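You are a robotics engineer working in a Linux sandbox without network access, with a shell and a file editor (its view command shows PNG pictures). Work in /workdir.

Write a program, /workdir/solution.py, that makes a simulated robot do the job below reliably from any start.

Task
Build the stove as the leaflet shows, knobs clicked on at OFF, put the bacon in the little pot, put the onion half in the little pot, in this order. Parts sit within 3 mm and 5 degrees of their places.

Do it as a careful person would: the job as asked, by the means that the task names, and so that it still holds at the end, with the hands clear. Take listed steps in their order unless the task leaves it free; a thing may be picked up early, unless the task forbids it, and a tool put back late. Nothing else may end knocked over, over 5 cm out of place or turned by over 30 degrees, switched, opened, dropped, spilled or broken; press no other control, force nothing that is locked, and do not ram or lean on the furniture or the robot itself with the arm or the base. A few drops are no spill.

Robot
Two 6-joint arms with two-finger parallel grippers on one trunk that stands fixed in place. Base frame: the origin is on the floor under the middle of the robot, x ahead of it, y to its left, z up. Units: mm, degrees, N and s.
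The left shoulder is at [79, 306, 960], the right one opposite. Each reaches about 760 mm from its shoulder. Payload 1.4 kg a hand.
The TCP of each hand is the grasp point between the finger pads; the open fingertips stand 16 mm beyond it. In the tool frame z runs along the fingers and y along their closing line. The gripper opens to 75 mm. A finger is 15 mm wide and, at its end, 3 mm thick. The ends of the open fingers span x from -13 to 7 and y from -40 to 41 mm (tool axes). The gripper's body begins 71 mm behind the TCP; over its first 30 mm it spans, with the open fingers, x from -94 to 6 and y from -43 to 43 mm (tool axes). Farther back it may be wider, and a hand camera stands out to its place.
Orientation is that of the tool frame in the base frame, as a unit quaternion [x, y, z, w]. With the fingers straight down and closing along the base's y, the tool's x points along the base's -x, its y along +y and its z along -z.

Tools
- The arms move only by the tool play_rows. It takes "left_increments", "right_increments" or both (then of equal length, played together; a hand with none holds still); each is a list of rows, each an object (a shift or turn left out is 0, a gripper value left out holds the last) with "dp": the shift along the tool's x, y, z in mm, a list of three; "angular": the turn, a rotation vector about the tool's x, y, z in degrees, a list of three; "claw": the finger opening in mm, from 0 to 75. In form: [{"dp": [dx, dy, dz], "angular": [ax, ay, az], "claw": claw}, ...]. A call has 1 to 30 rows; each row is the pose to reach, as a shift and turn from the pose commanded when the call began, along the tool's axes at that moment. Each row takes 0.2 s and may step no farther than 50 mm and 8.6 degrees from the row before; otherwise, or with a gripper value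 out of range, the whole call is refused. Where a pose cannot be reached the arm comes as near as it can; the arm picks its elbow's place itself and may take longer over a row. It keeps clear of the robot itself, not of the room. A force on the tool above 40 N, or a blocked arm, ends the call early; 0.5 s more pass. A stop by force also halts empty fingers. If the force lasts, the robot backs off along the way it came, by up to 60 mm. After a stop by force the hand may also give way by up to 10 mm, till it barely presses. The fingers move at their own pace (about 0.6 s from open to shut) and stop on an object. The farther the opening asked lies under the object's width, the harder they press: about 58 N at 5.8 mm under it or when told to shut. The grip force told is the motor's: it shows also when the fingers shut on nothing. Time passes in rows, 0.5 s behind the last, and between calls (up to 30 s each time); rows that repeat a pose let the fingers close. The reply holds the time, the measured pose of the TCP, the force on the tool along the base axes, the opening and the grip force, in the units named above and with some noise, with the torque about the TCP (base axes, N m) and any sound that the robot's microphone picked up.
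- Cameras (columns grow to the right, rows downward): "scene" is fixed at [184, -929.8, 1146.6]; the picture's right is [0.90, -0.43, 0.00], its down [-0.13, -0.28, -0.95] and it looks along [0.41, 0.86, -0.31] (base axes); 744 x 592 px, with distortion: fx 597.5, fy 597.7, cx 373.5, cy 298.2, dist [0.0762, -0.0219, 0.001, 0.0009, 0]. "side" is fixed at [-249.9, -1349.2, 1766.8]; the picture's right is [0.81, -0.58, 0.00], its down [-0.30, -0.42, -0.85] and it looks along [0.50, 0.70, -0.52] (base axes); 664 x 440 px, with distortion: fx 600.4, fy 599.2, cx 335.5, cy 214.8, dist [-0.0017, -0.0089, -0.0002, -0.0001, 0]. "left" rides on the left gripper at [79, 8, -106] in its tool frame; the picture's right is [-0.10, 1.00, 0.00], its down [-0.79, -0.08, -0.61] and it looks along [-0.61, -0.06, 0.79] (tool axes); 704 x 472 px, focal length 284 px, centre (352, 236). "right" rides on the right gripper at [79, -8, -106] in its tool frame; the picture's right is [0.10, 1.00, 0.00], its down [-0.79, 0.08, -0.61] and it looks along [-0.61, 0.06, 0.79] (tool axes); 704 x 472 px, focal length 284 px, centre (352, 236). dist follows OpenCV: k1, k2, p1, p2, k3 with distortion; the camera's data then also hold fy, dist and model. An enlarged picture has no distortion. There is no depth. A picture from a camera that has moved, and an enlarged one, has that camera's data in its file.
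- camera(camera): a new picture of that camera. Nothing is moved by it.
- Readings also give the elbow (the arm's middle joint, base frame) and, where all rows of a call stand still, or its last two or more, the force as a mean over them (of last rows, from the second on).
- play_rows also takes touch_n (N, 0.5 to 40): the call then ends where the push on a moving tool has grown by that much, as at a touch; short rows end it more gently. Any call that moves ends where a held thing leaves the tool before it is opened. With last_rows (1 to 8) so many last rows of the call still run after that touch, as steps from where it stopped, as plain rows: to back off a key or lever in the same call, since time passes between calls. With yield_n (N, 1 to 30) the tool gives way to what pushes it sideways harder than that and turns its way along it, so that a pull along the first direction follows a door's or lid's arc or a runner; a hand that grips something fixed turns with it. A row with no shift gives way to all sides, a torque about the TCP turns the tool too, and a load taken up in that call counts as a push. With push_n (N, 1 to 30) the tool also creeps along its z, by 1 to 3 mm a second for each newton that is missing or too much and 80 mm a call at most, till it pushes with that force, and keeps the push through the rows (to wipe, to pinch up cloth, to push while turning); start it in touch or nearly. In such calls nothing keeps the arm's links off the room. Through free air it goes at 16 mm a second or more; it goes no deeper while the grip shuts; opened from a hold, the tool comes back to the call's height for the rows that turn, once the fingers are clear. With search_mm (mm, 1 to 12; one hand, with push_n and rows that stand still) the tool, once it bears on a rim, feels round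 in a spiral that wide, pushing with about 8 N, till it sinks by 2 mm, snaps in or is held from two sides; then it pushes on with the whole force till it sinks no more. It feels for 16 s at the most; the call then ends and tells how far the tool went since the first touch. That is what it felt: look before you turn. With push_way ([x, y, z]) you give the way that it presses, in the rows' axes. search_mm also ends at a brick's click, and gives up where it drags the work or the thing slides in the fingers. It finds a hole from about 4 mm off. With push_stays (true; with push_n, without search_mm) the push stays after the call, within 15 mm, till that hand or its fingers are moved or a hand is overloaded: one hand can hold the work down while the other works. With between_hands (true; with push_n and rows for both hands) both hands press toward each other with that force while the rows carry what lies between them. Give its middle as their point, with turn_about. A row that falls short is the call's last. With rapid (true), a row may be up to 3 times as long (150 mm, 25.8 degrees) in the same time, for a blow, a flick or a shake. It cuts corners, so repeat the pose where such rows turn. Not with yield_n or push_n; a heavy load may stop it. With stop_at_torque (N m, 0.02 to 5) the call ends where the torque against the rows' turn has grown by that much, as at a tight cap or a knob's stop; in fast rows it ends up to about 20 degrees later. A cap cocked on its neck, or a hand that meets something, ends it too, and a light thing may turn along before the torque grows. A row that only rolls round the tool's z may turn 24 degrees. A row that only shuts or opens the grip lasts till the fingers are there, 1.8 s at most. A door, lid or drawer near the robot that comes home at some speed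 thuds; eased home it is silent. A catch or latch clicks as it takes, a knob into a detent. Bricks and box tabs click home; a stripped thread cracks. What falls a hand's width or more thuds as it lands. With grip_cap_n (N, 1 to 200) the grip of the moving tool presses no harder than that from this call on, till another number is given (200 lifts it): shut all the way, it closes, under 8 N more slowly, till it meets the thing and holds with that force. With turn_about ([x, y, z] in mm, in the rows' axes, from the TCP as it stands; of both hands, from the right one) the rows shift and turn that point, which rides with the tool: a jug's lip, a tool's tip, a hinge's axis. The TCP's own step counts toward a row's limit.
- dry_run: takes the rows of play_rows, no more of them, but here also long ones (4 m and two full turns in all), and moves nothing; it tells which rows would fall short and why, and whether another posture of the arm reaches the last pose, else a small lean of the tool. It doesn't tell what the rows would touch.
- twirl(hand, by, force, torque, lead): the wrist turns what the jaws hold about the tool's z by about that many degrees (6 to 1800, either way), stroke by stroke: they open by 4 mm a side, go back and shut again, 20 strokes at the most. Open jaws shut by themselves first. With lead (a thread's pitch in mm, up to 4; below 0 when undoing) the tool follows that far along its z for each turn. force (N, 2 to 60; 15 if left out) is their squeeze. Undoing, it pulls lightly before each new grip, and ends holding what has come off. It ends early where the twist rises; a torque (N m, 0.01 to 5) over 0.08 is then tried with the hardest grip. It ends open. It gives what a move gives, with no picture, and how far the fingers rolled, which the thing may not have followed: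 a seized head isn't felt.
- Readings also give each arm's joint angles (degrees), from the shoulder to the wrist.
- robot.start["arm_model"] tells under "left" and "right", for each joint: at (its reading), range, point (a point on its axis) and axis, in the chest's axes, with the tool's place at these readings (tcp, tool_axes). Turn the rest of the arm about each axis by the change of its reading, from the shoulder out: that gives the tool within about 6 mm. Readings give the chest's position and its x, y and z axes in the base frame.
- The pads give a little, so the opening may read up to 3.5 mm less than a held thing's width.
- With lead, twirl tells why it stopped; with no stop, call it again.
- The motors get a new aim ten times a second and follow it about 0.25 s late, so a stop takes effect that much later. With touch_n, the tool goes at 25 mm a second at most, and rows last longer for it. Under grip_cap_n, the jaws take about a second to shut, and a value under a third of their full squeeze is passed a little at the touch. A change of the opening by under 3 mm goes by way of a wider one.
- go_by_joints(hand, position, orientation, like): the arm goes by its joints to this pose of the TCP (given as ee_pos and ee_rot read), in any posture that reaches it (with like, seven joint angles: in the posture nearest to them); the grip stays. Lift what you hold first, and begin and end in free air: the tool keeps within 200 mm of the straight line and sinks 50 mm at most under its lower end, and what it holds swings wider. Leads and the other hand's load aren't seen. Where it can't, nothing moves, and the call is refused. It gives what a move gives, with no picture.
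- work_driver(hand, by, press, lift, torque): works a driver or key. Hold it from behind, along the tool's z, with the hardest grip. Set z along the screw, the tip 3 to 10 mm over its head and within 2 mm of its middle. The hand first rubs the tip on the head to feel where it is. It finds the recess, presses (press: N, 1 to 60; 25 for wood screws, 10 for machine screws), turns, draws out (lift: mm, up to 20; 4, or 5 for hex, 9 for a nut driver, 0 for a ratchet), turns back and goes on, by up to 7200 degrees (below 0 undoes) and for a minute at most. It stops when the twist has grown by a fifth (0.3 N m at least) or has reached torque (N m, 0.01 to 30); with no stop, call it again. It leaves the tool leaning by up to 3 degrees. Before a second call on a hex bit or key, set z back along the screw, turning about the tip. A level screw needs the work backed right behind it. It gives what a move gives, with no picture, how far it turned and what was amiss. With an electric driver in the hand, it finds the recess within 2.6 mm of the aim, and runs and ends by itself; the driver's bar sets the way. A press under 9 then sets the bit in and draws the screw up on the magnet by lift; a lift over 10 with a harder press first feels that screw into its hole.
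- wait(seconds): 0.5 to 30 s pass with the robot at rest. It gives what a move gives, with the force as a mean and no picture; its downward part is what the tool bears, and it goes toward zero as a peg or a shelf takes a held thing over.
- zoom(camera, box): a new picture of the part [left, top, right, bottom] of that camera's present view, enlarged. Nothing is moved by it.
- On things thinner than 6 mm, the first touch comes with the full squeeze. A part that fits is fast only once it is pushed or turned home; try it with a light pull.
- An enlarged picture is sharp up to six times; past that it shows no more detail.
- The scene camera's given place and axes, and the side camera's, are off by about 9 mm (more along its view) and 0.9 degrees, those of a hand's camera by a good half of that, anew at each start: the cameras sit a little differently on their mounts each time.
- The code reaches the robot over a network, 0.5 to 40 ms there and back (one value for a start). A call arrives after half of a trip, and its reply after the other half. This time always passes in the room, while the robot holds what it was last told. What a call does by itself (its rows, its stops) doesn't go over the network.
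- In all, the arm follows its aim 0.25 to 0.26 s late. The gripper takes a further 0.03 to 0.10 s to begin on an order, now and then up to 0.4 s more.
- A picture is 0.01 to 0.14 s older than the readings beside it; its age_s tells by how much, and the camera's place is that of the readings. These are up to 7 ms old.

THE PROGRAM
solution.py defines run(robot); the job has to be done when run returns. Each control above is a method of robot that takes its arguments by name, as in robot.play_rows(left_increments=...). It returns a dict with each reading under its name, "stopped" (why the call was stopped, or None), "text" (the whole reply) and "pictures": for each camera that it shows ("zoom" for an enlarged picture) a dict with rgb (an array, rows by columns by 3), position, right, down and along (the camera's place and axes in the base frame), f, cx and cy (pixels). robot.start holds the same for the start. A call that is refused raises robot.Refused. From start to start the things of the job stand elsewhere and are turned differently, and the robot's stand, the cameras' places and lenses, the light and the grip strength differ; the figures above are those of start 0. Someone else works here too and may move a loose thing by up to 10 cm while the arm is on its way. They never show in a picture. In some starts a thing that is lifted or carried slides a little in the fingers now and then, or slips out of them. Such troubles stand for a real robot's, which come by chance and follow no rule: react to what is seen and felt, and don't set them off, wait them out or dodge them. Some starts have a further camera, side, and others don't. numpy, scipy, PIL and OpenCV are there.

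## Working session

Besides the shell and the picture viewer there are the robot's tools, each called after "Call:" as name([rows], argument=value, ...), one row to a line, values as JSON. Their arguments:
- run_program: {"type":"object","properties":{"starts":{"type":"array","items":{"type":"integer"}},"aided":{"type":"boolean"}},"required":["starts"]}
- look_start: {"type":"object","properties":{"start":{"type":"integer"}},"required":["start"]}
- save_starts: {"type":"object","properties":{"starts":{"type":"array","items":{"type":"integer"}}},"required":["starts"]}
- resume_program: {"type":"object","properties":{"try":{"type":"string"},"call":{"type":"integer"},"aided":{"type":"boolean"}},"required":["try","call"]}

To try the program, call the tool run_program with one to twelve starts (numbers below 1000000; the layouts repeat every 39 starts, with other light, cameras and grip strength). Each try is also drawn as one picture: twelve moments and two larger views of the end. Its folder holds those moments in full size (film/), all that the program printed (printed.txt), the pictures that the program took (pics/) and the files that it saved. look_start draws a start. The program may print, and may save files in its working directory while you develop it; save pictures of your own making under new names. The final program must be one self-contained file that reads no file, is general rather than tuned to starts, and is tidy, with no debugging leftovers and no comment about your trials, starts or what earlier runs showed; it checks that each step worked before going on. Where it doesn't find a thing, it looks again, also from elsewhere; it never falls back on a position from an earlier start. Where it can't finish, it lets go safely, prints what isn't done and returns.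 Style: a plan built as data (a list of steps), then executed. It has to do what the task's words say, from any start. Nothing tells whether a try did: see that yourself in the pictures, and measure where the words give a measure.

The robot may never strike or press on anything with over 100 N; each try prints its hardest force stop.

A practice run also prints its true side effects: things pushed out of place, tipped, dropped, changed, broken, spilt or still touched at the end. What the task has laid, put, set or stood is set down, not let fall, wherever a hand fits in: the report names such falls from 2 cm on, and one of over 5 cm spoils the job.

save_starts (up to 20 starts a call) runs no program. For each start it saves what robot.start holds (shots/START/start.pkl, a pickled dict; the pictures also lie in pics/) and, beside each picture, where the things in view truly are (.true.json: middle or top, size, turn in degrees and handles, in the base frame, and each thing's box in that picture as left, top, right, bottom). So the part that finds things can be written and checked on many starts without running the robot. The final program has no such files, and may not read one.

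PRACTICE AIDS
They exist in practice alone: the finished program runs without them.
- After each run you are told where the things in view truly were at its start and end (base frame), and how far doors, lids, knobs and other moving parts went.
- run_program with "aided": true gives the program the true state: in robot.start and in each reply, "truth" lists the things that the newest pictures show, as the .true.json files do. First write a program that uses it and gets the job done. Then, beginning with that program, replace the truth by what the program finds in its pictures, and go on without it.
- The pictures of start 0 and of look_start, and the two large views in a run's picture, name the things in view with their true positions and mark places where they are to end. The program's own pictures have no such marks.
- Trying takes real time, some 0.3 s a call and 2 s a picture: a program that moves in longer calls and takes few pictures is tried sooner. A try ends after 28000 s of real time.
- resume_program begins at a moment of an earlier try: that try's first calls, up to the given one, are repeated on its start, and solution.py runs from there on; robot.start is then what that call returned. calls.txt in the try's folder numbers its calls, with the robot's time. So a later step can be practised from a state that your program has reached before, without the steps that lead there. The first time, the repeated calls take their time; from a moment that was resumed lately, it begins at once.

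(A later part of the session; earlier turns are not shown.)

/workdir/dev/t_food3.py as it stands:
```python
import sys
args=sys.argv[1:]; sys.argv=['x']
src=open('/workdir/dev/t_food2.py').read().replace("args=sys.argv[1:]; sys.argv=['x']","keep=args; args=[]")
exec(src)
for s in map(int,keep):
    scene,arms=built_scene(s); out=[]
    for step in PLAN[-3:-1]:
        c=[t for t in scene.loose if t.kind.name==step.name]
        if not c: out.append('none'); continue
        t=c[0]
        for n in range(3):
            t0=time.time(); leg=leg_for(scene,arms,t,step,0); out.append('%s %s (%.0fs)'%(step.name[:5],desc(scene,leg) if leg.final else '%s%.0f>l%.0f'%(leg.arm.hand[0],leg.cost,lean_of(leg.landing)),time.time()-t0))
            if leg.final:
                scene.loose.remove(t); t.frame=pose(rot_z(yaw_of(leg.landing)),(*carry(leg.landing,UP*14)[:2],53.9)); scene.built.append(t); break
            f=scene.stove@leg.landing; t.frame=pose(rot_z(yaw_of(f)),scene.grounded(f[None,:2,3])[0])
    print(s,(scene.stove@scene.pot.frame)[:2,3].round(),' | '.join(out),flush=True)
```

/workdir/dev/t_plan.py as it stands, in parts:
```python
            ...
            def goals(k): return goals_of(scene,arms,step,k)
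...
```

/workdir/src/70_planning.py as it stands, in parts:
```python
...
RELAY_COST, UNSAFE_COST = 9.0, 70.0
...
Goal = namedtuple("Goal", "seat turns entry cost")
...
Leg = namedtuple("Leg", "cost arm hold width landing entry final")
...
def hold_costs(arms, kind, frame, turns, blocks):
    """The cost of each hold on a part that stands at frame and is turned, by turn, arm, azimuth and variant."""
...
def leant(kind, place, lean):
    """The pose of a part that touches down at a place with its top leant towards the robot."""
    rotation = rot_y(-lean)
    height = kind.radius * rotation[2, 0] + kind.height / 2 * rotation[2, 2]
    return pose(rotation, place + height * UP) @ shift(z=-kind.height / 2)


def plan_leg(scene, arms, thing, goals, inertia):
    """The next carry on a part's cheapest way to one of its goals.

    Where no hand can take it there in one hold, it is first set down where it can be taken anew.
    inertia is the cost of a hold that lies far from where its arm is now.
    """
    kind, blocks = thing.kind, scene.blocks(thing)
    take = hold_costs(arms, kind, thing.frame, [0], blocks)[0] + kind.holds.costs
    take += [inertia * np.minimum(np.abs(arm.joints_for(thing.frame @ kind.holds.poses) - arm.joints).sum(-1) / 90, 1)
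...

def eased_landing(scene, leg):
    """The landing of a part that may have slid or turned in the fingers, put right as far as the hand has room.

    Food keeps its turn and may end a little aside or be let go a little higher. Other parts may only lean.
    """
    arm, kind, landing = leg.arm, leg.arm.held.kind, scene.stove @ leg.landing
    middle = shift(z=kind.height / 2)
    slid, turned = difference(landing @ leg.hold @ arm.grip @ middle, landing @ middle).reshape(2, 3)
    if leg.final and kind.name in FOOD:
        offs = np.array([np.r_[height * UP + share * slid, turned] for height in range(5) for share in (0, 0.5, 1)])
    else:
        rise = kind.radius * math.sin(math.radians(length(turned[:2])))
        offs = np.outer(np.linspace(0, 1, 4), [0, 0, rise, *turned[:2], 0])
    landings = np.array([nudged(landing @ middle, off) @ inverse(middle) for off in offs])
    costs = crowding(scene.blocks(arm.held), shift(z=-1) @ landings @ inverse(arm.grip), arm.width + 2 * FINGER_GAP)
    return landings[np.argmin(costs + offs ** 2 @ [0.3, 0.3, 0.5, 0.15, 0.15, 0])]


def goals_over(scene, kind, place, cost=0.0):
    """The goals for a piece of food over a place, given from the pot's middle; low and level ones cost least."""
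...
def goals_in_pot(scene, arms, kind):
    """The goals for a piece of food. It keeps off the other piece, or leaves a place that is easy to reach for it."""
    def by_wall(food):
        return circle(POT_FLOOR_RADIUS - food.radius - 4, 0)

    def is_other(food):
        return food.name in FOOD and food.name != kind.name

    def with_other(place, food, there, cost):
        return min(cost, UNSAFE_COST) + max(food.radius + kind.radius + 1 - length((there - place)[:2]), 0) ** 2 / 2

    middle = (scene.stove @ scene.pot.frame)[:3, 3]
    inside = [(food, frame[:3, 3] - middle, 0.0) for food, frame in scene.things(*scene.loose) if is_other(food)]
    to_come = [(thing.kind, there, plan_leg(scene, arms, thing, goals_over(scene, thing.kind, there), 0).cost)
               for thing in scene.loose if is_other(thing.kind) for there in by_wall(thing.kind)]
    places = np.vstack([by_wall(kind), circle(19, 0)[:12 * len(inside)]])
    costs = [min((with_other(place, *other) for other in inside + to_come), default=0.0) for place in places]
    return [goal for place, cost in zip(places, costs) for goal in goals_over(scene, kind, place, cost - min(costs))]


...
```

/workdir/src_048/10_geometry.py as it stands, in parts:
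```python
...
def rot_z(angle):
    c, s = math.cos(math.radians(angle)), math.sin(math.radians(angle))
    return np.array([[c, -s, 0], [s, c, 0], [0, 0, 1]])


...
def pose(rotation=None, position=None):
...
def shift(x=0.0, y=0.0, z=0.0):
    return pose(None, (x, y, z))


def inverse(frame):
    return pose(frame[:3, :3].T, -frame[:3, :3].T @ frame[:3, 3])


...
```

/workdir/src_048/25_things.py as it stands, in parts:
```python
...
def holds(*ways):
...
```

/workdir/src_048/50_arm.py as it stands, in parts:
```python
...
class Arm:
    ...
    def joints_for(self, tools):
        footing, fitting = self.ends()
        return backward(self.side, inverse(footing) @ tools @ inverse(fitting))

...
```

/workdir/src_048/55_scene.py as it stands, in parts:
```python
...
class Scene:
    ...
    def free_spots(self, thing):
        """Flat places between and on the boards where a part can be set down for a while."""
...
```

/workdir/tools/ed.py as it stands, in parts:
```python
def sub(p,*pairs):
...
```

```bash
cd /workdir; export OMP_NUM_THREADS=1 OPENBLAS_NUM_THREADS=1; cd tools && python - <<'E'
from ed import sub
s=open('../src/70_planning.py').read()
a=s.index('def plan_leg'); b=s.index('def eased_landing')
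new='''def take_costs(scene, arms, thing):
    """The cost of taking a part where it lies, by arm, azimuth and variant."""
    return hold_costs(arms, thing.kind, thing.frame, [0], scene.blocks(thing))[0] + thing.kind.holds.costs


def put_costs(scene, arms, thing, goals):
    """Pairs of a goal that is worth a thought and the cost of each hold on the part there."""
    blocks, pairs, least = scene.blocks(thing), [], np.inf
    for goal in sorted(goals, key=lambda goal: goal.cost):
        if goal.cost < least + 4:
            put = 2 * hold_costs(arms, thing.kind, scene.stove @ goal.seat, goal.turns, blocks) + goal.cost
            pairs.append((goal, put))
            least = min(least, (put + thing.kind.holds.costs).min())
    return pairs


def rough_cost(scene, arms, thing, goals):
    """About what it will cost to bring a part to one of these goals, in one hold or in two."""
    take = take_costs(scene, arms, thing)
    put = np.min([costs.min(0) for _, costs in put_costs(scene, arms, thing, goals)], 0)
    return min((take + put).min(), take.min() + RELAY_COST + (put + thing.kind.holds.costs).min(), UNSAFE_COST)


def plan_leg(scene, arms, thing, goals, inertia):
    """The next carry on a part's cheapest way to one of its goals.

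    Where no hand can take it there in one hold, it is first set down where it can be taken anew.
    inertia is the cost of a hold that lies far from where its arm is now.
    """
    kind, blocks, take = thing.kind, scene.blocks(thing), take_costs(scene, arms, thing)
    take += [inertia * np.minimum(np.abs(arm.joints_for(thing.frame @ kind.holds.poses) - arm.joints).sum(-1) / 90, 1)
             for arm in arms]

    def cheapest(costs, goal, final):
        which, arm, azimuth, variant = np.unravel_index(np.argmin(costs), costs.shape)
        return Leg(costs.min(), arms[arm], kind.holds.poses[azimuth, variant], kind.holds.widths[variant],
                   goal.seat @ pose(rot_z(goal.turns[which])), goal.entry, final)

    puts = put_costs(scene, arms, thing, goals)
    legs = [cheapest(take + put, goal, True) for goal, put in puts]
    finish = np.min([put.min(0) for _, put in puts], 0) + kind.holds.costs

    def relay(spot, lean, obstacles):
        seat, turns = leant(kind, spot, lean), range(0, 360 if lean else kind.period or 360, 10)
        there = hold_costs(arms, kind, shift(*spot), turns, obstacles)
        onward = (there + finish).min((1, 2, 3), keepdims=True) + RELAY_COST + lean
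        there = hold_costs(arms, kind, seat, turns, obstacles) if lean else there
        return cheapest(take + there + onward, Goal(inverse(scene.stove) @ seat, turns, 0.0, 0.0), False)

    for lean in (0, 20):
        if min(leg.cost for leg in legs) > take.min() + finish.min() + RELAY_COST + lean:
            bounds = sorted(((relay(spot, lean, []).cost, *spot) for spot in scene.free_spots(thing)))
            for bound, *spot in bounds[:25]:
                if bound + 2 < min(leg.cost for leg in legs):
                    legs.append(relay(np.array(spot), lean, blocks))
    return min(legs, key=lambda leg: leg.cost)


'''
open('../src/70_planning.py','w').write(s[:a]+new+s[b:])
sub('70_planning.py',
('plan_leg(scene, arms, thing, goals_over(scene, thing.kind, there), 0).cost)','rough_cost(scene, arms, thing, goals_over(scene, thing.kind, there)))'),
('return min(cost, UNSAFE_COST) + max(','return cost + max('))
E
cd ..; python tools/build.py; cp /tmp/a.txt /tmp/a0.txt; cp /tmp/b.txt /tmp/b0.txt
(python dev/t_food3.py $(seq 0 2 38) > /tmp/a.txt 2>&1 &  python dev/t_food3.py $(seq 1 2 38) > /tmp/b.txt 2>&1; wait); cat /tmp/a.txt /tmp/b.txt | sort -n
```

```text
2295 lines
0 [663.  -6.] bacon r23 t33 l18 fall25 @-105 (6s) | onion r23 t44 l18 fall24 @15 (2s)
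1 [563.  43.] bacon l11 t50 l0 fall9 @-75 (6s) | onion r9 t47 l0 fall9 @45 (2s)
2 [386. 253.] bacon r12>l0 (8s) | bacon l2 t0 l0 fall4 @165 (7s) | onion l7 t41 l0 fall9 @-15 (1s)
3 [549. 195.] bacon l3 t8 l0 fall4 @165 (7s) | onion l4 t28 l0 fall9 @-15 (1s)
4 [613. 143.] bacon l7 t28 l0 fall14 @165 (7s) | onion l6 t44 l0 fall9 @-15 (1s)
5 [563. 193.] bacon l3 t16 l0 fall9 @165 (7s) | onion l4 t33 l0 fall9 @-15 (1s)
6 [613.  43.] bacon r21>l0 (8s) | bacon r11 t53 l0 fall4 @75 (8s) | onion l8 t47 l0 fall9 @-45 (1s)
7 [563.  43.] bacon r9 t44 l0 fall4 @75 (7s) | onion l8 t44 l0 fall9 @-45 (1s)
8 [416. 150.] bacon l4 t41 l0 fall4 @-45 (6s) | onion r8 t44 l0 fall9 @75 (1s)
9 [513.  43.] bacon l5 t41 l0 fall4 @-45 (7s) | onion r10 t44 l0 fall9 @75 (2s)
10 [474. 141.] bacon l2 t8 l0 fall4 @165 (7s) | onion l6 t41 l0 fall9 @-15 (1s)
11 [463. 193.] bacon l6 t37 l0 fall4 @-15 (7s) | onion l5 t8 l0 fall9 @165 (1s)
12 [463.  43.] bacon r14>l0 (9s) | bacon l2 t8 l0 fall4 @165 (8s) | onion r8 t28 l0 fall9 @-15 (1s)
13 [443. 161.] bacon r12>l0 (7s) | bacon l2 t0 l0 fall4 @165 (7s) | onion r10 t44 l0 fall9 @45 (1s)
14 [563.  43.] bacon l5 t41 l0 fall4 @-75 (7s) | onion r9 t47 l0 fall9 @45 (2s)
15 [513. 143.] bacon l3 t16 l0 fall9 @165 (7s) | onion l4 t28 l0 fall9 @-15 (1s)
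16 [463.  43.] bacon r12>l0 (10s) | bacon l2 t8 l0 fall4 @165 (8s) | onion l6 t41 l0 fall9 @-15 (1s)
17 [472. 143.] bacon l3 t16 l0 fall9 @165 (7s) | onion l4 t28 l0 fall9 @-15 (1s)
18 [513. 143.] bacon l9 t22 l0 fall9 @165 (7s) | onion l6 t41 l0 fall9 @-15 (1s)
19 [463. 143.] bacon l9 t44 l0 fall4 @-45 (8s) | onion l9 t22 l0 fall14 @135 (1s)
20 [523. 207.] bacon l3 t16 l0 fall9 @165 (7s) | onion l6 t41 l0 fall9 @-15 (1s)
21 [563.  43.] bacon l6 t44 l0 fall4 @-75 (7s) | onion r10 t47 l0 fall9 @45 (2s)
22 [513. 193.] bacon l2 t8 l0 fall4 @165 (7s) | onion l4 t28 l0 fall9 @-15 (1s)
23 [463.  43.] bacon l15 t53 l0 fall4 @-45 (9s) | onion r12 t44 l0 fall9 @75 (1s)
24 [513.  43.] bacon r8 t28 l0 fall14 @-135 (8s) | onion r6 t33 l0 fall9 @45 (1s)
25 [563. 231.] bacon l6 t22 l0 fall9 @165 (7s) | onion r16>l0 (4s) | onion l4 t28 l0 fall9 @-15 (1s)
26 [563. 143.] bacon l12 t44 l0 fall4 @45 (7s) | onion l10 t44 l0 fall9 @-75 (2s)
27 [583.  -5.] bacon r15 t33 l0 fall18 @-165 (8s) | onion r7 t41 l0 fall9 @15 (1s)
28 [513.  43.] bacon l7 t44 l0 fall4 @-45 (7s) | onion r11 t44 l0 fall9 @75 (2s)
29 [663.  -7.] bacon r20 t33 l18 fall25 @-105 (7s) | onion r23 t44 l18 fall24 @15 (2s)
30 [563.  43.] bacon r9 t44 l0 fall4 @75 (7s) | onion l7 t44 l0 fall9 @-45 (1s)
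31 [566. 141.] bacon l11 t41 l0 fall4 @45 (7s) | onion l13 t44 l0 fall9 @-75 (2s)
32 [463. 193.] bacon l4 t33 l0 fall4 @-15 (8s) | onion l3 t8 l0 fall9 @165 (1s)
33 [513. 143.] bacon l11 t37 l0 fall4 @-105 (7s) | onion l8 t44 l0 fall9 @15 (2s)
34 [463. 193.] bacon l3 t16 l0 fall9 @165 (8s) | onion l4 t28 l0 fall9 @-15 (1s)
35 [513.  93.] bacon l5 t37 l0 fall4 @-75 (7s) | onion r12 t44 l0 fall9 @45 (2s)
36 [550. 245.] bacon l13 t44 l0 fall9 @-75 (7s) | onion l10 t16 l0 fall14 @105 (2s)
37 [513.  93.] bacon l3 t16 l0 fall9 @165 (7s) | onion l6 t41 l0 fall9 @-15 (1s)
38 [470. 141.] bacon l6 t10 l0 fall4 @-165 (6s) | onion l5 t33 l0 fall4 @15 (2s)
```

Call:
run_program(starts=[468,497,495,474,472,482,469,491,492,494,504,481], aided=true)

```text
start 468: the program ran to its end; ended at 1390 s after 752 calls; force stops 0; side effects: onion half was let fall 3 cm into its place; picture: runs/050_start468/film.png
truly, at the start (base frame, mm): table stove middle [632.0, 75.0, 775.0], turned -88.0 degrees; alloy ring base middle [485.0, 305.0, 758.0], turned -90.0 degrees; brass flame ring middle [456.0, 82.0, 746.0], turned -32.0 degrees; black flame cover middle [498.0, -145.0, 756.0], turned 89.0 degrees; pan support middle [478.0, 448.0, 774.0], turned -69.0 degrees; alloy ring base middle [466.0, 210.0, 749.0], turned 96.0 degrees; brass flame ring middle [465.0, -63.0, 746.0], turned 143.0 degrees; black flame cover middle [605.0, -153.0, 756.0], turned 65.0 degrees; pan support middle [670.0, 448.0, 774.0], turned -45.0 degrees; little pot middle [693.0, -379.0, 776.0], turned 139.0 degrees; stove knob middle [449.0, -246.0, 762.0], turned 13.0 degrees; stove knob middle [525.0, -262.0, 762.0], turned 9.0 degrees; bacon middle [417.0, -318.0, 758.0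], turned 14.0 degrees; little pot top [693.0, -375.0, 752.0], turned -41.0 degrees; onion half middle [541.0, -363.0, 763.0], turned -166.0 degrees; stove grate board middle [600.0, 390.0, 759.0], turned -90.0 degrees
truly, at the end (base frame, mm): table stove middle [632.0, 75.0, 775.0], turned -88.0 degrees; alloy ring base middle [657.0, 158.0, 806.0], turned -98.0 degrees; brass flame ring middle [656.0, 158.0, 815.0], turned -8.0 degrees; black flame cover middle [656.0, 158.0, 823.0], turned 111.0 degrees; pan support middle [663.0, -4.0, 817.0], turned -87.0 degrees; alloy ring base middle [663.0, -5.0, 806.0], turned 57.0 degrees; brass flame ring middle [663.0, -4.0, 815.0], turned 156.0 degrees; black flame cover middle [664.0, -3.0, 823.0], turned 66.0 degrees; pan support middle [656.0, 159.0, 817.0], turned -88.0 degrees; little pot middle [662.0, -4.0, 870.0], turned 91.0 degrees; stove knob middle [558.0, 28.0, 809.0], turned -89.0 degrees; stove knob middle [554.0, 118.0, 809.0], turned -86.0 degrees; bacon middle [657.0, -27.0, 859.0], turned 33.0 degrees; little pot top [662.0, -4.0, 846.0], turned -89.0 degrees; onion half middle [692.0, 2.0, 860.0], turned -127.0 degrees; stove grate board middle [600.0, 390.0, 759.0], turned -90.0 degrees
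truly, parts that move: green mailer front wall turns from 90 (shut) to 0 (open) degrees: 0 at the start, 0 to 0 on the way, 0 at the end
the brass ring does not go down on its place
the black cover does not sit right
the black cover does not sit right
the black cover does not sit right
the black cover does not sit right
the black cover does not sit right
the black cover does not sit right
the black cover does not sit right
the black cover does not sit right
the right arm did not get there: stopped in row 12 (right hand): the held thing left the tool; the commanded pose is now the measured one
the little pot does not sit right

start 497: the program ran to its end; ended at 733 s after 355 calls; force stops 0; side effects: none; picture: runs/050_start497/film.png
truly, at the start (base frame, mm): table stove middle [635.0, 75.0, 775.0], turned -90.0 degrees; alloy ring base middle [450.0, 326.0, 758.0], turned -7.0 degrees; brass flame ring middle [579.0, 300.0, 755.0], turned 20.0 degrees; black flame cover middle [543.0, -151.0, 756.0], turned 177.0 degrees; pan support middle [494.0, 527.0, 772.0], turned 85.0 degrees; alloy ring base middle [477.0, 226.0, 749.0], turned -2.0 degrees; brass flame ring middle [469.0, 12.0, 746.0], turned 96.0 degrees; black flame cover middle [433.0, -161.0, 753.0], turned -103.0 degrees; pan support middle [670.0, 448.0, 774.0], turned -45.0 degrees; little pot middle [673.0, -291.0, 777.0], turned -89.0 degrees; stove knob middle [402.0, -262.0, 753.0], turned 65.0 degrees; stove knob middle [531.0, -241.0, 762.0], turned -50.0 degrees; bacon middle [491.0, -392.0, 758.0], turned -13.0 degrees; little pot top [673.0, -291.0, 753.0], turned 91.0 degrees; onion half middle [562.0, -361.0, 763.0], turned -38.0 degrees; little pot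 board middle [605.0, -244.0, 759.0], turned -89.0 degrees
truly, at the end (base frame, mm): table stove middle [635.0, 75.0, 775.0], turned -90.0 degrees; alloy ring base middle [662.0, 157.0, 806.0], turned -28.0 degrees; brass flame ring middle [662.0, 157.0, 815.0], turned 9.0 degrees; black flame cover middle [662.0, 157.0, 823.0], turned -174.0 degrees; pan support middle [662.0, 158.0, 817.0], turned 0.0 degrees; alloy ring base middle [663.0, -7.0, 806.0], turned -34.0 degrees; brass flame ring middle [662.0, -7.0, 815.0], turned 95.0 degrees; black flame cover middle [662.0, -6.0, 823.0], turned -65.0 degrees; pan support middle [662.0, -6.0, 817.0], turned -90.0 degrees; little pot middle [664.0, -7.0, 870.0], turned -90.0 degrees; stove knob middle [559.0, 30.0, 809.0], turned -89.0 degrees; stove knob middle [559.0, 120.0, 809.0], turned -89.0 degrees; bacon middle [659.0, -31.0, 859.0], turned 48.0 degrees; little pot top [664.0, -7.0, 846.0], turned 90.0 degrees; onion half middle [685.0, -1.0, 870.0], turned -19.0 degrees; stove grate board middle [600.0, 390.0, 759.0], turned -90.0 degrees
the little pot does not sit right

start 495: the program ran to its end; ended at 650 s after 319 calls; force stops 0; side effects: none; picture: runs/050_start495/film.png
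truly, at the start (base frame, mm): table stove middle [554.0, 76.0, 775.0], turned -89.0 degrees; alloy ring base middle [494.0, 317.0, 758.0], turned -136.0 degrees; brass flame ring middle [370.0, 238.0, 746.0], turned 137.0 degrees; black flame cover middle [470.0, -148.0, 756.0], turned -90.0 degrees; pan support middle [363.0, 475.0, 774.0], turned -135.0 degrees; alloy ring base middle [360.0, 45.0, 749.0], turned -30.0 degrees; brass flame ring middle [341.0, 156.0, 746.0], turned 88.0 degrees; black flame cover middle [360.0, -50.0, 747.0], turned -123.0 degrees; pan support middle [564.0, 462.0, 774.0], turned -43.0 degrees; little pot middle [568.0, -288.0, 777.0], turned -90.0 degrees; stove knob middle [330.0, -248.0, 759.0], turned 4.0 degrees; stove knob middle [421.0, -218.0, 762.0], turned 130.0 degrees; bacon middle [341.0, -432.0, 753.0], turned 68.0 degrees; little pot top [568.0, -288.0, 753.0], turned 90.0 degrees; onion half middle [422.0, -337.0, 763.0], turned -121.0 degrees; little pot board middle [500.0, -240.0, 759.0], turned -90.0 degrees
truly, at the end (base frame, mm): table stove middle [554.0, 76.0, 775.0], turned -89.0 degrees; alloy ring base middle [580.0, 159.0, 806.0], turned -146.0 degrees; brass flame ring middle [584.0, -4.0, 815.0], turned 98.0 degrees; black flame cover middle [584.0, -4.0, 823.0], turned -81.0 degrees; pan support middle [584.0, -4.0, 817.0], turned -179.0 degrees; alloy ring base middle [583.0, -4.0, 806.0], turned -82.0 degrees; brass flame ring middle [580.0, 159.0, 815.0], turned 108.0 degrees; black flame cover middle [580.0, 158.0, 823.0], turned -84.0 degrees; pan support middle [580.0, 160.0, 817.0], turned -89.0 degrees; little pot middle [585.0, -3.0, 870.0], turned -88.0 degrees; stove knob middle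 [479.0, 30.0, 809.0], turned -90.0 degrees; stove knob middle [477.0, 120.0, 809.0], turned -89.0 degrees; bacon middle [556.0, -13.0, 859.0], turned 112.0 degrees; little pot top [585.0, -3.0, 846.0], turned 92.0 degrees; onion half middle [601.0, 1.0, 860.0], turned -110.0 degrees; stove grate board middle [497.0, 401.0, 759.0], turned -88.0 degrees
the fingers did not close on the alloy base
the alloy base is not where it was
the little pot does not sit right

start 474: the program ran to its end; ended at 655 s after 314 calls; force stops 0; side effects: none; picture: runs/050_start474/film.png
truly, at the start (base frame, mm): table stove middle [585.0, 125.0, 775.0], turned -90.0 degrees; alloy ring base middle [404.0, 451.0, 758.0], turned 175.0 degrees; brass flame ring middle [413.0, 199.0, 746.0], turned -123.0 degrees; black flame cover middle [416.0, -35.0, 749.0], turned -51.0 degrees; pan support middle [418.0, 571.0, 771.0], turned 88.0 degrees; alloy ring base middle [464.0, 363.0, 758.0], turned -62.0 degrees; brass flame ring middle [401.0, 89.0, 746.0], turned -81.0 degrees; black flame cover middle [556.0, -386.0, 747.0], turned 111.0 degrees; pan support middle [612.0, 589.0, 772.0], turned 38.0 degrees; little pot middle [627.0, -240.0, 777.0], turned -109.0 degrees; stove knob middle [365.0, -121.0, 753.0], turned 94.0 degrees; stove knob middle [510.0, -132.0, 762.0], turned -160.0 degrees; bacon middle [375.0, -297.0, 759.0], turned 34.0 degrees; little pot top [627.0, -240.0, 753.0], turned 71.0 degrees; onion half middle [408.0, -204.0, 763.0], turned -107.0 degrees; stove grate board middle [550.0, 440.0, 759.0], turned -90.0 degrees
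truly, at the end (base frame, mm): table stove middle [585.0, 125.0, 775.0], turned -90.0 degrees; alloy ring base middle [613.0, 207.0, 806.0], turned 135.0 degrees; brass flame ring middle [614.0, 207.0, 815.0], turned -123.0 degrees; black flame cover middle [614.0, 206.0, 823.0], turned 29.0 degrees; pan support middle [612.0, 207.0, 817.0], turned 0.0 degrees; alloy ring base middle [614.0, 43.0, 806.0], turned -93.0 degrees; brass flame ring middle [613.0, 42.0, 815.0], turned -72.0 degrees; black flame cover middle [613.0, 41.0, 823.0], turned 150.0 degrees; pan support middle [613.0, 44.0, 817.0], turned 0.0 degrees; little pot middle [613.0, 42.0, 870.0], turned -90.0 degrees; stove knob middle [509.0, 80.0, 809.0], turned -92.0 degrees; stove knob middle [509.0, 170.0, 809.0], turned -90.0 degrees; bacon middle [616.0, 66.0, 859.0], turned 51.0 degrees; little pot top [613.0, 42.0, 846.0], turned 90.0 degrees; onion half middle [633.0, 23.0, 860.0], turned -103.0 degrees; stove grate board middle [550.0, 440.0, 759.0], turned -90.0 degrees
truly, parts that move: green mailer front wall turns from 90 (shut) to 0 (open) degrees: 0 at the start, 0 to 0 on the way, 0 at the end
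the little pot does not sit right

start 472: the program ran to its end; ended at 568 s after 271 calls; force stops 0; side effects: none; picture: runs/050_start472/film.png
truly, at the start (base frame, mm): table stove middle [585.0, 225.0, 775.0], turned -90.0 degrees; alloy ring base middle [393.0, 469.0, 758.0], turned -14.0 degrees; brass flame ring middle [422.0, 309.0, 746.0], turned -59.0 degrees; black flame cover middle [388.0, 185.0, 747.0], turned -81.0 degrees; pan support middle [401.0, 626.0, 774.0], turned -135.0 degrees; alloy ring base middle [563.0, 458.0, 758.0], turned 13.0 degrees; brass flame ring middle [404.0, 46.0, 753.0], turned -20.0 degrees; black flame cover middle [480.0, -83.0, 756.0], turned 69.0 degrees; pan support middle [612.0, 620.0, 774.0], turned -45.0 degrees; little pot middle [622.0, -199.0, 777.0], turned 11.0 degrees; stove knob middle [365.0, -28.0, 753.0], turned 102.0 degrees; stove knob middle [545.0, 26.0, 762.0], turned -149.0 degrees; bacon middle [404.0, -131.0, 762.0], turned -46.0 degrees; little pot top [622.0, -199.0, 753.0], turned -169.0 degrees; onion half middle [498.0, -165.0, 763.0], turned -90.0 degrees; little pot board middle [550.0, -90.0, 759.0], turned -90.0 degrees
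truly, at the end (base frame, mm): table stove middle [585.0, 225.0, 775.0], turned -90.0 degrees; alloy ring base middle [613.0, 144.0, 806.0], turned -65.0 degrees; brass flame ring middle [613.0, 143.0, 815.0], turned -79.0 degrees; black flame cover middle [613.0, 143.0, 823.0], turned -92.0 degrees; pan support middle [612.0, 308.0, 817.0], turned -90.0 degrees; alloy ring base middle [613.0, 307.0, 806.0], turned 2.0 degrees; brass flame ring middle [613.0, 307.0, 815.0], turned 28.0 degrees; black flame cover middle [613.0, 306.0, 823.0], turned 118.0 degrees; pan support middle [612.0, 144.0, 817.0], turned -90.0 degrees; little pot middle [612.0, 142.0, 870.0], turned 91.0 degrees; stove knob middle [509.0, 270.0, 809.0], turned -89.0 degrees; stove knob middle [509.0, 180.0, 809.0], turned -90.0 degrees; bacon middle [585.0, 148.0, 859.0], turned -20.0 degrees; little pot top [612.0, 142.0, 846.0], turned -89.0 degrees; onion half middle [640.0, 133.0, 860.0], turned -49.0 degrees; stove grate board middle [542.0, 561.0, 759.0], turned -90.0 degrees
truly, parts that move: green mailer front wall turns from 90 (shut) to 0 (open) degrees: 0 at the start, 0 to 0 on the way, 0 at the end

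start 482: the program ran to its end; ended at 628 s after 317 calls; force stops 0; side effects: none; picture: runs/050_start482/film.png
truly, at the start (base frame, mm): table stove middle [535.0, 125.0, 775.0], turned -90.0 degrees; alloy ring base middle [366.0, 279.0, 749.0], turned -99.0 degrees; brass flame ring middle [589.0, 332.0, 755.0], turned -6.0 degrees; black flame cover middle [470.0, -98.0, 756.0], turned -90.0 degrees; pan support middle [412.0, 498.0, 774.0], turned -45.0 degrees; alloy ring base middle [360.0, 186.0, 749.0], turned 157.0 degrees; brass flame ring middle [377.0, -161.0, 755.0], turned -4.0 degrees; black flame cover middle [362.0, 53.0, 747.0], turned -12.0 degrees; pan support middle [583.0, 543.0, 774.0], turned 85.0 degrees; little pot middle [568.0, -238.0, 777.0], turned -90.0 degrees; stove knob middle [295.0, -82.0, 753.0], turned -161.0 degrees; stove knob middle [443.0, -178.0, 762.0], turned -90.0 degrees; bacon middle [377.0, -225.0, 762.0], turned -161.0 degrees; little pot top [568.0, -238.0, 753.0], turned 90.0 degrees; onion half middle [448.0, -265.0, 763.0], turned -90.0 degrees; little pot board middle [500.0, -190.0, 759.0], turned -90.0 degrees
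truly, at the end (base frame, mm): table stove middle [535.0, 125.0, 775.0], turned -90.0 degrees; alloy ring base middle [563.0, 43.0, 806.0], turned -59.0 degrees; brass flame ring middle [563.0, 43.0, 815.0], turned -27.0 degrees; black flame cover middle [563.0, 206.0, 823.0], turned -61.0 degrees; pan support middle [562.0, 208.0, 817.0], turned -90.0 degrees; alloy ring base middle [562.0, 207.0, 806.0], turned 166.0 degrees; brass flame ring middle [563.0, 207.0, 815.0], turned 35.0 degrees; black flame cover middle [563.0, 43.0, 823.0], turned -3.0 degrees; pan support middle [562.0, 42.0, 817.0], turned 0.0 degrees; little pot middle [563.0, 42.0, 870.0], turned -90.0 degrees; stove knob middle [459.0, 170.0, 809.0], turned -91.0 degrees; stove knob middle [459.0, 80.0, 809.0], turned -91.0 degrees; bacon middle [559.0, 28.0, 859.0], turned -153.0 degrees; little pot top [563.0, 42.0, 846.0], turned 90.0 degrees; onion half middle [559.0, 69.0, 870.0], turned -2.0 degrees; stove grate board middle [500.0, 440.0, 759.0], turned -90.0 degrees

start 469: the program ran to its end; ended at 684 s after 309 calls; force stops 0; side effects: none; picture: runs/050_start469/film.png
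truly, at the start (base frame, mm): table stove middle [535.0, 125.0, 775.0], turned -90.0 degrees; alloy ring base middle [326.0, 353.0, 755.0], turned -108.0 degrees; brass flame ring middle [580.0, 355.0, 755.0], turned -90.0 degrees; black flame cover middle [616.0, -178.0, 756.0], turned 180.0 degrees; pan support middle [364.0, 513.0, 774.0], turned 49.0 degrees; alloy ring base middle [373.0, 138.0, 749.0], turned -172.0 degrees; brass flame ring middle [360.0, 16.0, 746.0], turned 4.0 degrees; black flame cover middle [562.0, -98.0, 756.0], turned -90.0 degrees; pan support middle [552.0, 474.0, 774.0], turned 176.0 degrees; little pot middle [573.0, -289.0, 777.0], turned -2.0 degrees; stove knob middle [318.0, -197.0, 753.0], turned -144.0 degrees; stove knob middle [482.0, -164.0, 762.0], turned -78.0 degrees; bacon middle [351.0, -269.0, 762.0], turned 69.0 degrees; little pot top [573.0, -289.0, 753.0], turned 178.0 degrees; onion half middle [441.0, -330.0, 760.0], turned 92.0 degrees; stove grate board middle [500.0, 440.0, 759.0], turned -90.0 degrees
truly, at the end (base frame, mm): table stove middle [535.0, 125.0, 775.0], turned -90.0 degrees; alloy ring base middle [563.0, 42.0, 806.0], turned 112.0 degrees; brass flame ring middle [562.0, 206.0, 815.0], turned -100.0 degrees; black flame cover middle [563.0, 41.0, 823.0], turned -130.0 degrees; pan support middle [563.0, 44.0, 817.0], turned 0.0 degrees; alloy ring base middle [562.0, 207.0, 806.0], turned -171.0 degrees; brass flame ring middle [563.0, 41.0, 815.0], turned 15.0 degrees; black flame cover middle [561.0, 206.0, 823.0], turned -90.0 degrees; pan support middle [562.0, 207.0, 817.0], turned 90.0 degrees; little pot middle [561.0, 44.0, 870.0], turned 89.0 degrees; stove knob middle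 [459.0, 170.0, 809.0], turned -91.0 degrees; stove knob middle [459.0, 80.0, 809.0], turned -91.0 degrees; bacon middle [567.0, 19.0, 859.0], turned 130.0 degrees; little pot top [561.0, 44.0, 846.0], turned -91.0 degrees; onion half middle [579.0, 62.0, 860.0], turned -177.0 degrees; stove grate board middle [500.0, 440.0, 759.0], turned -90.0 degrees
the fingers did not get round the bacon

start 491: the program ran to its end; ended at 581 s after 264 calls; force stops 0; side effects: none; picture: runs/050_start491/film.png
truly, at the start (base frame, mm): table stove middle [435.0, 125.0, 775.0], turned -90.0 degrees; alloy ring base middle [282.0, 56.0, 749.0], turned -8.0 degrees; brass flame ring middle [395.0, 342.0, 755.0], turned -13.0 degrees; black flame cover middle [265.0, 187.0, 747.0], turned 134.0 degrees; pan support middle [292.0, 555.0, 773.0], turned 105.0 degrees; alloy ring base middle [233.0, 316.0, 756.0], turned 30.0 degrees; brass flame ring middle [350.0, -122.0, 755.0], turned 87.0 degrees; black flame cover middle [513.0, -106.0, 756.0], turned 147.0 degrees; pan support middle [471.0, 499.0, 774.0], turned -45.0 degrees; little pot middle [475.0, -290.0, 777.0], turned -70.0 degrees; stove knob middle [275.0, -178.0, 762.0], turned -90.0 degrees; stove knob middle [343.0, -178.0, 762.0], turned -90.0 degrees; bacon middle [225.0, -240.0, 759.0], turned 34.0 degrees; little pot top [475.0, -290.0, 753.0], turned 110.0 degrees; onion half middle [326.0, -311.0, 763.0], turned 95.0 degrees; little pot board middle [400.0, -190.0, 759.0], turned -90.0 degrees
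truly, at the end (base frame, mm): table stove middle [435.0, 125.0, 775.0], turned -90.0 degrees; alloy ring base middle [463.0, 207.0, 806.0], turned 102.0 degrees; brass flame ring middle [462.0, 42.0, 815.0], turned -52.0 degrees; black flame cover middle [462.0, 208.0, 823.0], turned -146.0 degrees; pan support middle [463.0, 207.0, 817.0], turned 0.0 degrees; alloy ring base middle [463.0, 43.0, 806.0], turned 59.0 degrees; brass flame ring middle [463.0, 207.0, 815.0], turned 126.0 degrees; black flame cover middle [462.0, 42.0, 823.0], turned 176.0 degrees; pan support middle [463.0, 44.0, 817.0], turned -90.0 degrees; little pot middle [464.0, 43.0, 870.0], turned -90.0 degrees; stove knob middle [359.0, 170.0, 809.0], turned -87.0 degrees; stove knob middle [359.0, 80.0, 809.0], turned -90.0 degrees; bacon middle [445.0, 61.0, 859.0], turned -69.0 degrees; little pot top [464.0, 43.0, 846.0], turned 90.0 degrees; onion half middle [487.0, 24.0, 860.0], turned 123.0 degrees; stove grate board middle [402.0, 441.0, 759.0], turned -90.0 degrees

start 492: the program ran to its end; ended at 533 s after 257 calls; force stops 0; side effects: none; picture: runs/050_start492/film.png
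truly, at the start (base frame, mm): table stove middle [485.0, 125.0, 775.0], turned -90.0 degrees; alloy ring base middle [304.0, 325.0, 758.0], turned -104.0 degrees; brass flame ring middle [530.0, 355.0, 755.0], turned -90.0 degrees; black flame cover middle [299.0, 33.0, 747.0], turned -40.0 degrees; pan support middle [324.0, 575.0, 771.0], turned -152.0 degrees; alloy ring base middle [294.0, 206.0, 749.0], turned -42.0 degrees; brass flame ring middle [311.0, -95.0, 755.0], turned 132.0 degrees; black flame cover middle [316.0, -278.0, 756.0], turned -157.0 degrees; pan support middle [520.0, 498.0, 774.0], turned -45.0 degrees; little pot middle [551.0, -267.0, 777.0], turned 72.0 degrees; stove knob middle [339.0, -177.0, 762.0], turned -19.0 degrees; stove knob middle [413.0, -206.0, 762.0], turned 46.0 degrees; bacon middle [387.0, -357.0, 758.0], turned 26.0 degrees; little pot top [551.0, -267.0, 753.0], turned -108.0 degrees; onion half middle [411.0, -281.0, 763.0], turned -90.0 degrees; stove grate board middle [450.0, 440.0, 759.0], turned -90.0 degrees
truly, at the end (base frame, mm): table stove middle [485.0, 125.0, 775.0], turned -90.0 degrees; alloy ring base middle [512.0, 43.0, 806.0], turned 174.0 degrees; brass flame ring middle [513.0, 43.0, 815.0], turned -121.0 degrees; black flame cover middle [513.0, 205.0, 823.0], turned -1.0 degrees; pan support middle [512.0, 207.0, 817.0], turned 90.0 degrees; alloy ring base middle [513.0, 206.0, 806.0], turned -12.0 degrees; brass flame ring middle [513.0, 206.0, 815.0], turned -179.0 degrees; black flame cover middle [513.0, 43.0, 823.0], turned -118.0 degrees; pan support middle [513.0, 44.0, 817.0], turned -90.0 degrees; little pot middle [512.0, 44.0, 870.0], turned 90.0 degrees; stove knob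 middle [409.0, 170.0, 809.0], turned -93.0 degrees; stove knob middle [409.0, 80.0, 809.0], turned -92.0 degrees; bacon middle [490.0, 24.0, 859.0], turned 43.0 degrees; little pot top [512.0, 44.0, 846.0], turned -90.0 degrees; onion half middle [522.0, 55.0, 860.0], turned -50.0 degrees; stove grate board middle [450.0, 440.0, 759.0], turned -90.0 degrees

start 494: the program ran to its end; ended at 552 s after 279 calls; force stops 0; side effects: none; picture: runs/050_start494/film.png
truly, at the start (base frame, mm): table stove middle [535.0, 225.0, 775.0], turned -90.0 degrees; alloy ring base middle [357.0, 207.0, 749.0], turned -156.0 degrees; brass flame ring middle [417.0, 466.0, 755.0], turned -100.0 degrees; black flame cover middle [423.0, 14.0, 756.0], turned 166.0 degrees; pan support middle [404.0, 611.0, 774.0], turned -48.0 degrees; alloy ring base middle [354.0, 336.0, 749.0], turned -22.0 degrees; brass flame ring middle [327.0, -268.0, 746.0], turned 170.0 degrees; black flame cover middle [562.0, 2.0, 756.0], turned -90.0 degrees; pan support middle [562.0, 602.0, 774.0], turned -48.0 degrees; little pot middle [568.0, -138.0, 777.0], turned -90.0 degrees; stove knob middle [406.0, -68.0, 762.0], turned -75.0 degrees; stove knob middle [470.0, -64.0, 762.0], turned -137.0 degrees; bacon middle [391.0, -262.0, 753.0], turned -82.0 degrees; little pot top [568.0, -138.0, 753.0], turned 90.0 degrees; onion half middle [440.0, -155.0, 763.0], turned -63.0 degrees; little pot board middle [500.0, -90.0, 759.0], turned -90.0 degrees
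truly, at the end (base frame, mm): table stove middle [535.0, 225.0, 775.0], turned -90.0 degrees; alloy ring base middle [563.0, 307.0, 806.0], turned -127.0 degrees; brass flame ring middle [563.0, 307.0, 815.0], turned -130.0 degrees; black flame cover middle [563.0, 306.0, 823.0], turned -124.0 degrees; pan support middle [562.0, 308.0, 817.0], turned -90.0 degrees; alloy ring base middle [563.0, 143.0, 806.0], turned -43.0 degrees; brass flame ring middle [562.0, 142.0, 815.0], turned -139.0 degrees; black flame cover middle [563.0, 142.0, 823.0], turned -70.0 degrees; pan support middle [563.0, 144.0, 817.0], turned -90.0 degrees; little pot middle [562.0, 143.0, 870.0], turned -89.0 degrees; stove knob middle [459.0, 180.0, 809.0], turned -89.0 degrees; stove knob middle [459.0, 270.0, 809.0], turned -92.0 degrees; bacon middle [577.0, 164.0, 859.0], turned 19.0 degrees; little pot top [562.0, 143.0, 846.0], turned 91.0 degrees; onion half middle [568.0, 114.0, 860.0], turned -86.0 degrees; stove grate board middle [489.0, 548.0, 759.0], turned -93.0 degrees
truly, parts that move: green mailer front wall turns from 90 (shut) to 0 (open) degrees: 0 at the start, 0 to 0 on the way, 0 at the end; green mailer right front ear turns from 90 (shut) to 0 (open) degrees: -0 at the start, -0 to -0 on the way, -0 at the end
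the little pot does not sit right

start 504: the program ran to its end; ended at 556 s after 261 calls; force stops 0; side effects: none; picture: runs/050_start504/film.png
truly, at the start (base frame, mm): table stove middle [468.0, 218.0, 775.0], turned -1.0 degrees; alloy ring base middle [277.0, 513.0, 755.0], turned -79.0 degrees; brass flame ring middle [590.0, 406.0, 746.0], turned -50.0 degrees; black flame cover middle [378.0, -210.0, 747.0], turned -179.0 degrees; pan support middle [362.0, 648.0, 774.0], turned -45.0 degrees; alloy ring base middle [422.0, 381.0, 749.0], turned -109.0 degrees; brass flame ring middle [292.0, 53.0, 755.0], turned 116.0 degrees; black flame cover middle [512.0, 52.0, 756.0], turned -90.0 degrees; pan support middle [520.0, 648.0, 774.0], turned -45.0 degrees; little pot middle [517.0, -187.0, 775.0], turned -110.0 degrees; stove knob middle [280.0, -16.0, 759.0], turned 116.0 degrees; stove knob middle [420.0, 6.0, 762.0], turned -139.0 degrees; bacon middle [292.0, -182.0, 759.0], turned 153.0 degrees; little pot top [517.0, -183.0, 751.0], turned 70.0 degrees; onion half middle [367.0, -108.0, 763.0], turned 132.0 degrees; little pot board middle [450.0, -40.0, 759.0], turned -90.0 degrees
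truly, at the end (base frame, mm): table stove middle [468.0, 218.0, 775.0], turned -1.0 degrees; alloy ring base middle [550.0, 244.0, 806.0], turned -101.0 degrees; brass flame ring middle [386.0, 248.0, 815.0], turned -72.0 degrees; black flame cover middle [550.0, 243.0, 823.0], turned -132.0 degrees; pan support middle [386.0, 248.0, 817.0], turned 179.0 degrees; alloy ring base middle [386.0, 248.0, 806.0], turned -162.0 degrees; brass flame ring middle [549.0, 243.0, 815.0], turned 153.0 degrees; black flame cover middle [386.0, 248.0, 823.0], turned -63.0 degrees; pan support middle [550.0, 245.0, 817.0], turned -91.0 degrees; little pot middle [549.0, 242.0, 870.0], turned 1.0 degrees; stove knob middle [511.0, 141.0, 809.0], turned -1.0 degrees; stove knob middle [421.0, 143.0, 809.0], turned -1.0 degrees; bacon middle [567.0, 261.0, 859.0], turned -59.0 degrees; little pot top [549.0, 242.0, 846.0], turned -179.0 degrees; onion half middle [536.0, 228.0, 860.0], turned -129.0 degrees; stove grate board middle [450.0, 590.0, 759.0], turned -90.0 degrees

start 481: the program ran to its end; ended at 752 s after 352 calls; force stops 0; side effects: none; picture: runs/050_start481/film.png
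truly, at the start (base frame, mm): table stove middle [470.0, 79.0, 775.0], turned 89.0 degrees; alloy ring base middle [293.0, 335.0, 758.0], turned 44.0 degrees; brass flame ring middle [405.0, 302.0, 755.0], turned -180.0 degrees; black flame cover middle [368.0, -164.0, 756.0], turned 76.0 degrees; pan support middle [308.0, 520.0, 771.0], turned -169.0 degrees; alloy ring base middle [309.0, -1.0, 749.0], turned -101.0 degrees; brass flame ring middle [285.0, -112.0, 752.0], turned 149.0 degrees; black flame cover middle [512.0, -148.0, 756.0], turned -90.0 degrees; pan support middle [503.0, 526.0, 773.0], turned -143.0 degrees; little pot middle [528.0, -380.0, 776.0], turned -65.0 degrees; stove knob middle [268.0, -290.0, 753.0], turned 15.0 degrees; stove knob middle [413.0, -237.0, 762.0], turned -107.0 degrees; bacon middle [318.0, -367.0, 762.0], turned 91.0 degrees; little pot top [528.0, -375.0, 752.0], turned 115.0 degrees; onion half middle [390.0, -346.0, 763.0], turned 0.0 degrees; stove grate board middle [450.0, 390.0, 759.0], turned -90.0 degrees
truly, at the end (base frame, mm): table stove middle [470.0, 79.0, 775.0], turned 89.0 degrees; alloy ring base middle [440.0, -2.0, 806.0], turned -38.0 degrees; brass flame ring middle [440.0, -1.0, 815.0], turned 149.0 degrees; black flame cover middle [440.0, -2.0, 823.0], turned 142.0 degrees; pan support middle [440.0, -1.0, 817.0], turned 89.0 degrees; alloy ring base middle [443.0, 162.0, 806.0], turned -62.0 degrees; brass flame ring middle [443.0, 162.0, 815.0], turned -129.0 degrees; black flame cover middle [444.0, 162.0, 823.0], turned -62.0 degrees; pan support middle [444.0, 162.0, 817.0], turned 178.0 degrees; little pot middle [443.0, 162.0, 870.0], turned 89.0 degrees; stove knob middle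 [545.0, 33.0, 809.0], turned 89.0 degrees; stove knob middle [547.0, 123.0, 809.0], turned 88.0 degrees; bacon middle [415.0, 171.0, 859.0], turned -109.0 degrees; little pot top [443.0, 162.0, 846.0], turned -91.0 degrees; onion half middle [464.0, 184.0, 860.0], turned 104.0 degrees; stove grate board middle [450.0, 390.0, 759.0], turned -90.0 degrees
the left arm did not get there: stopped in row 10 (left hand): the held thing left the tool; the commanded pose is now the measured one
the right arm did not get there: stopped in row 9 (right hand): the held thing left the tool; the commanded pose is now the measured one
the fingers did not get round the black cover
the pan support does not sit right
```

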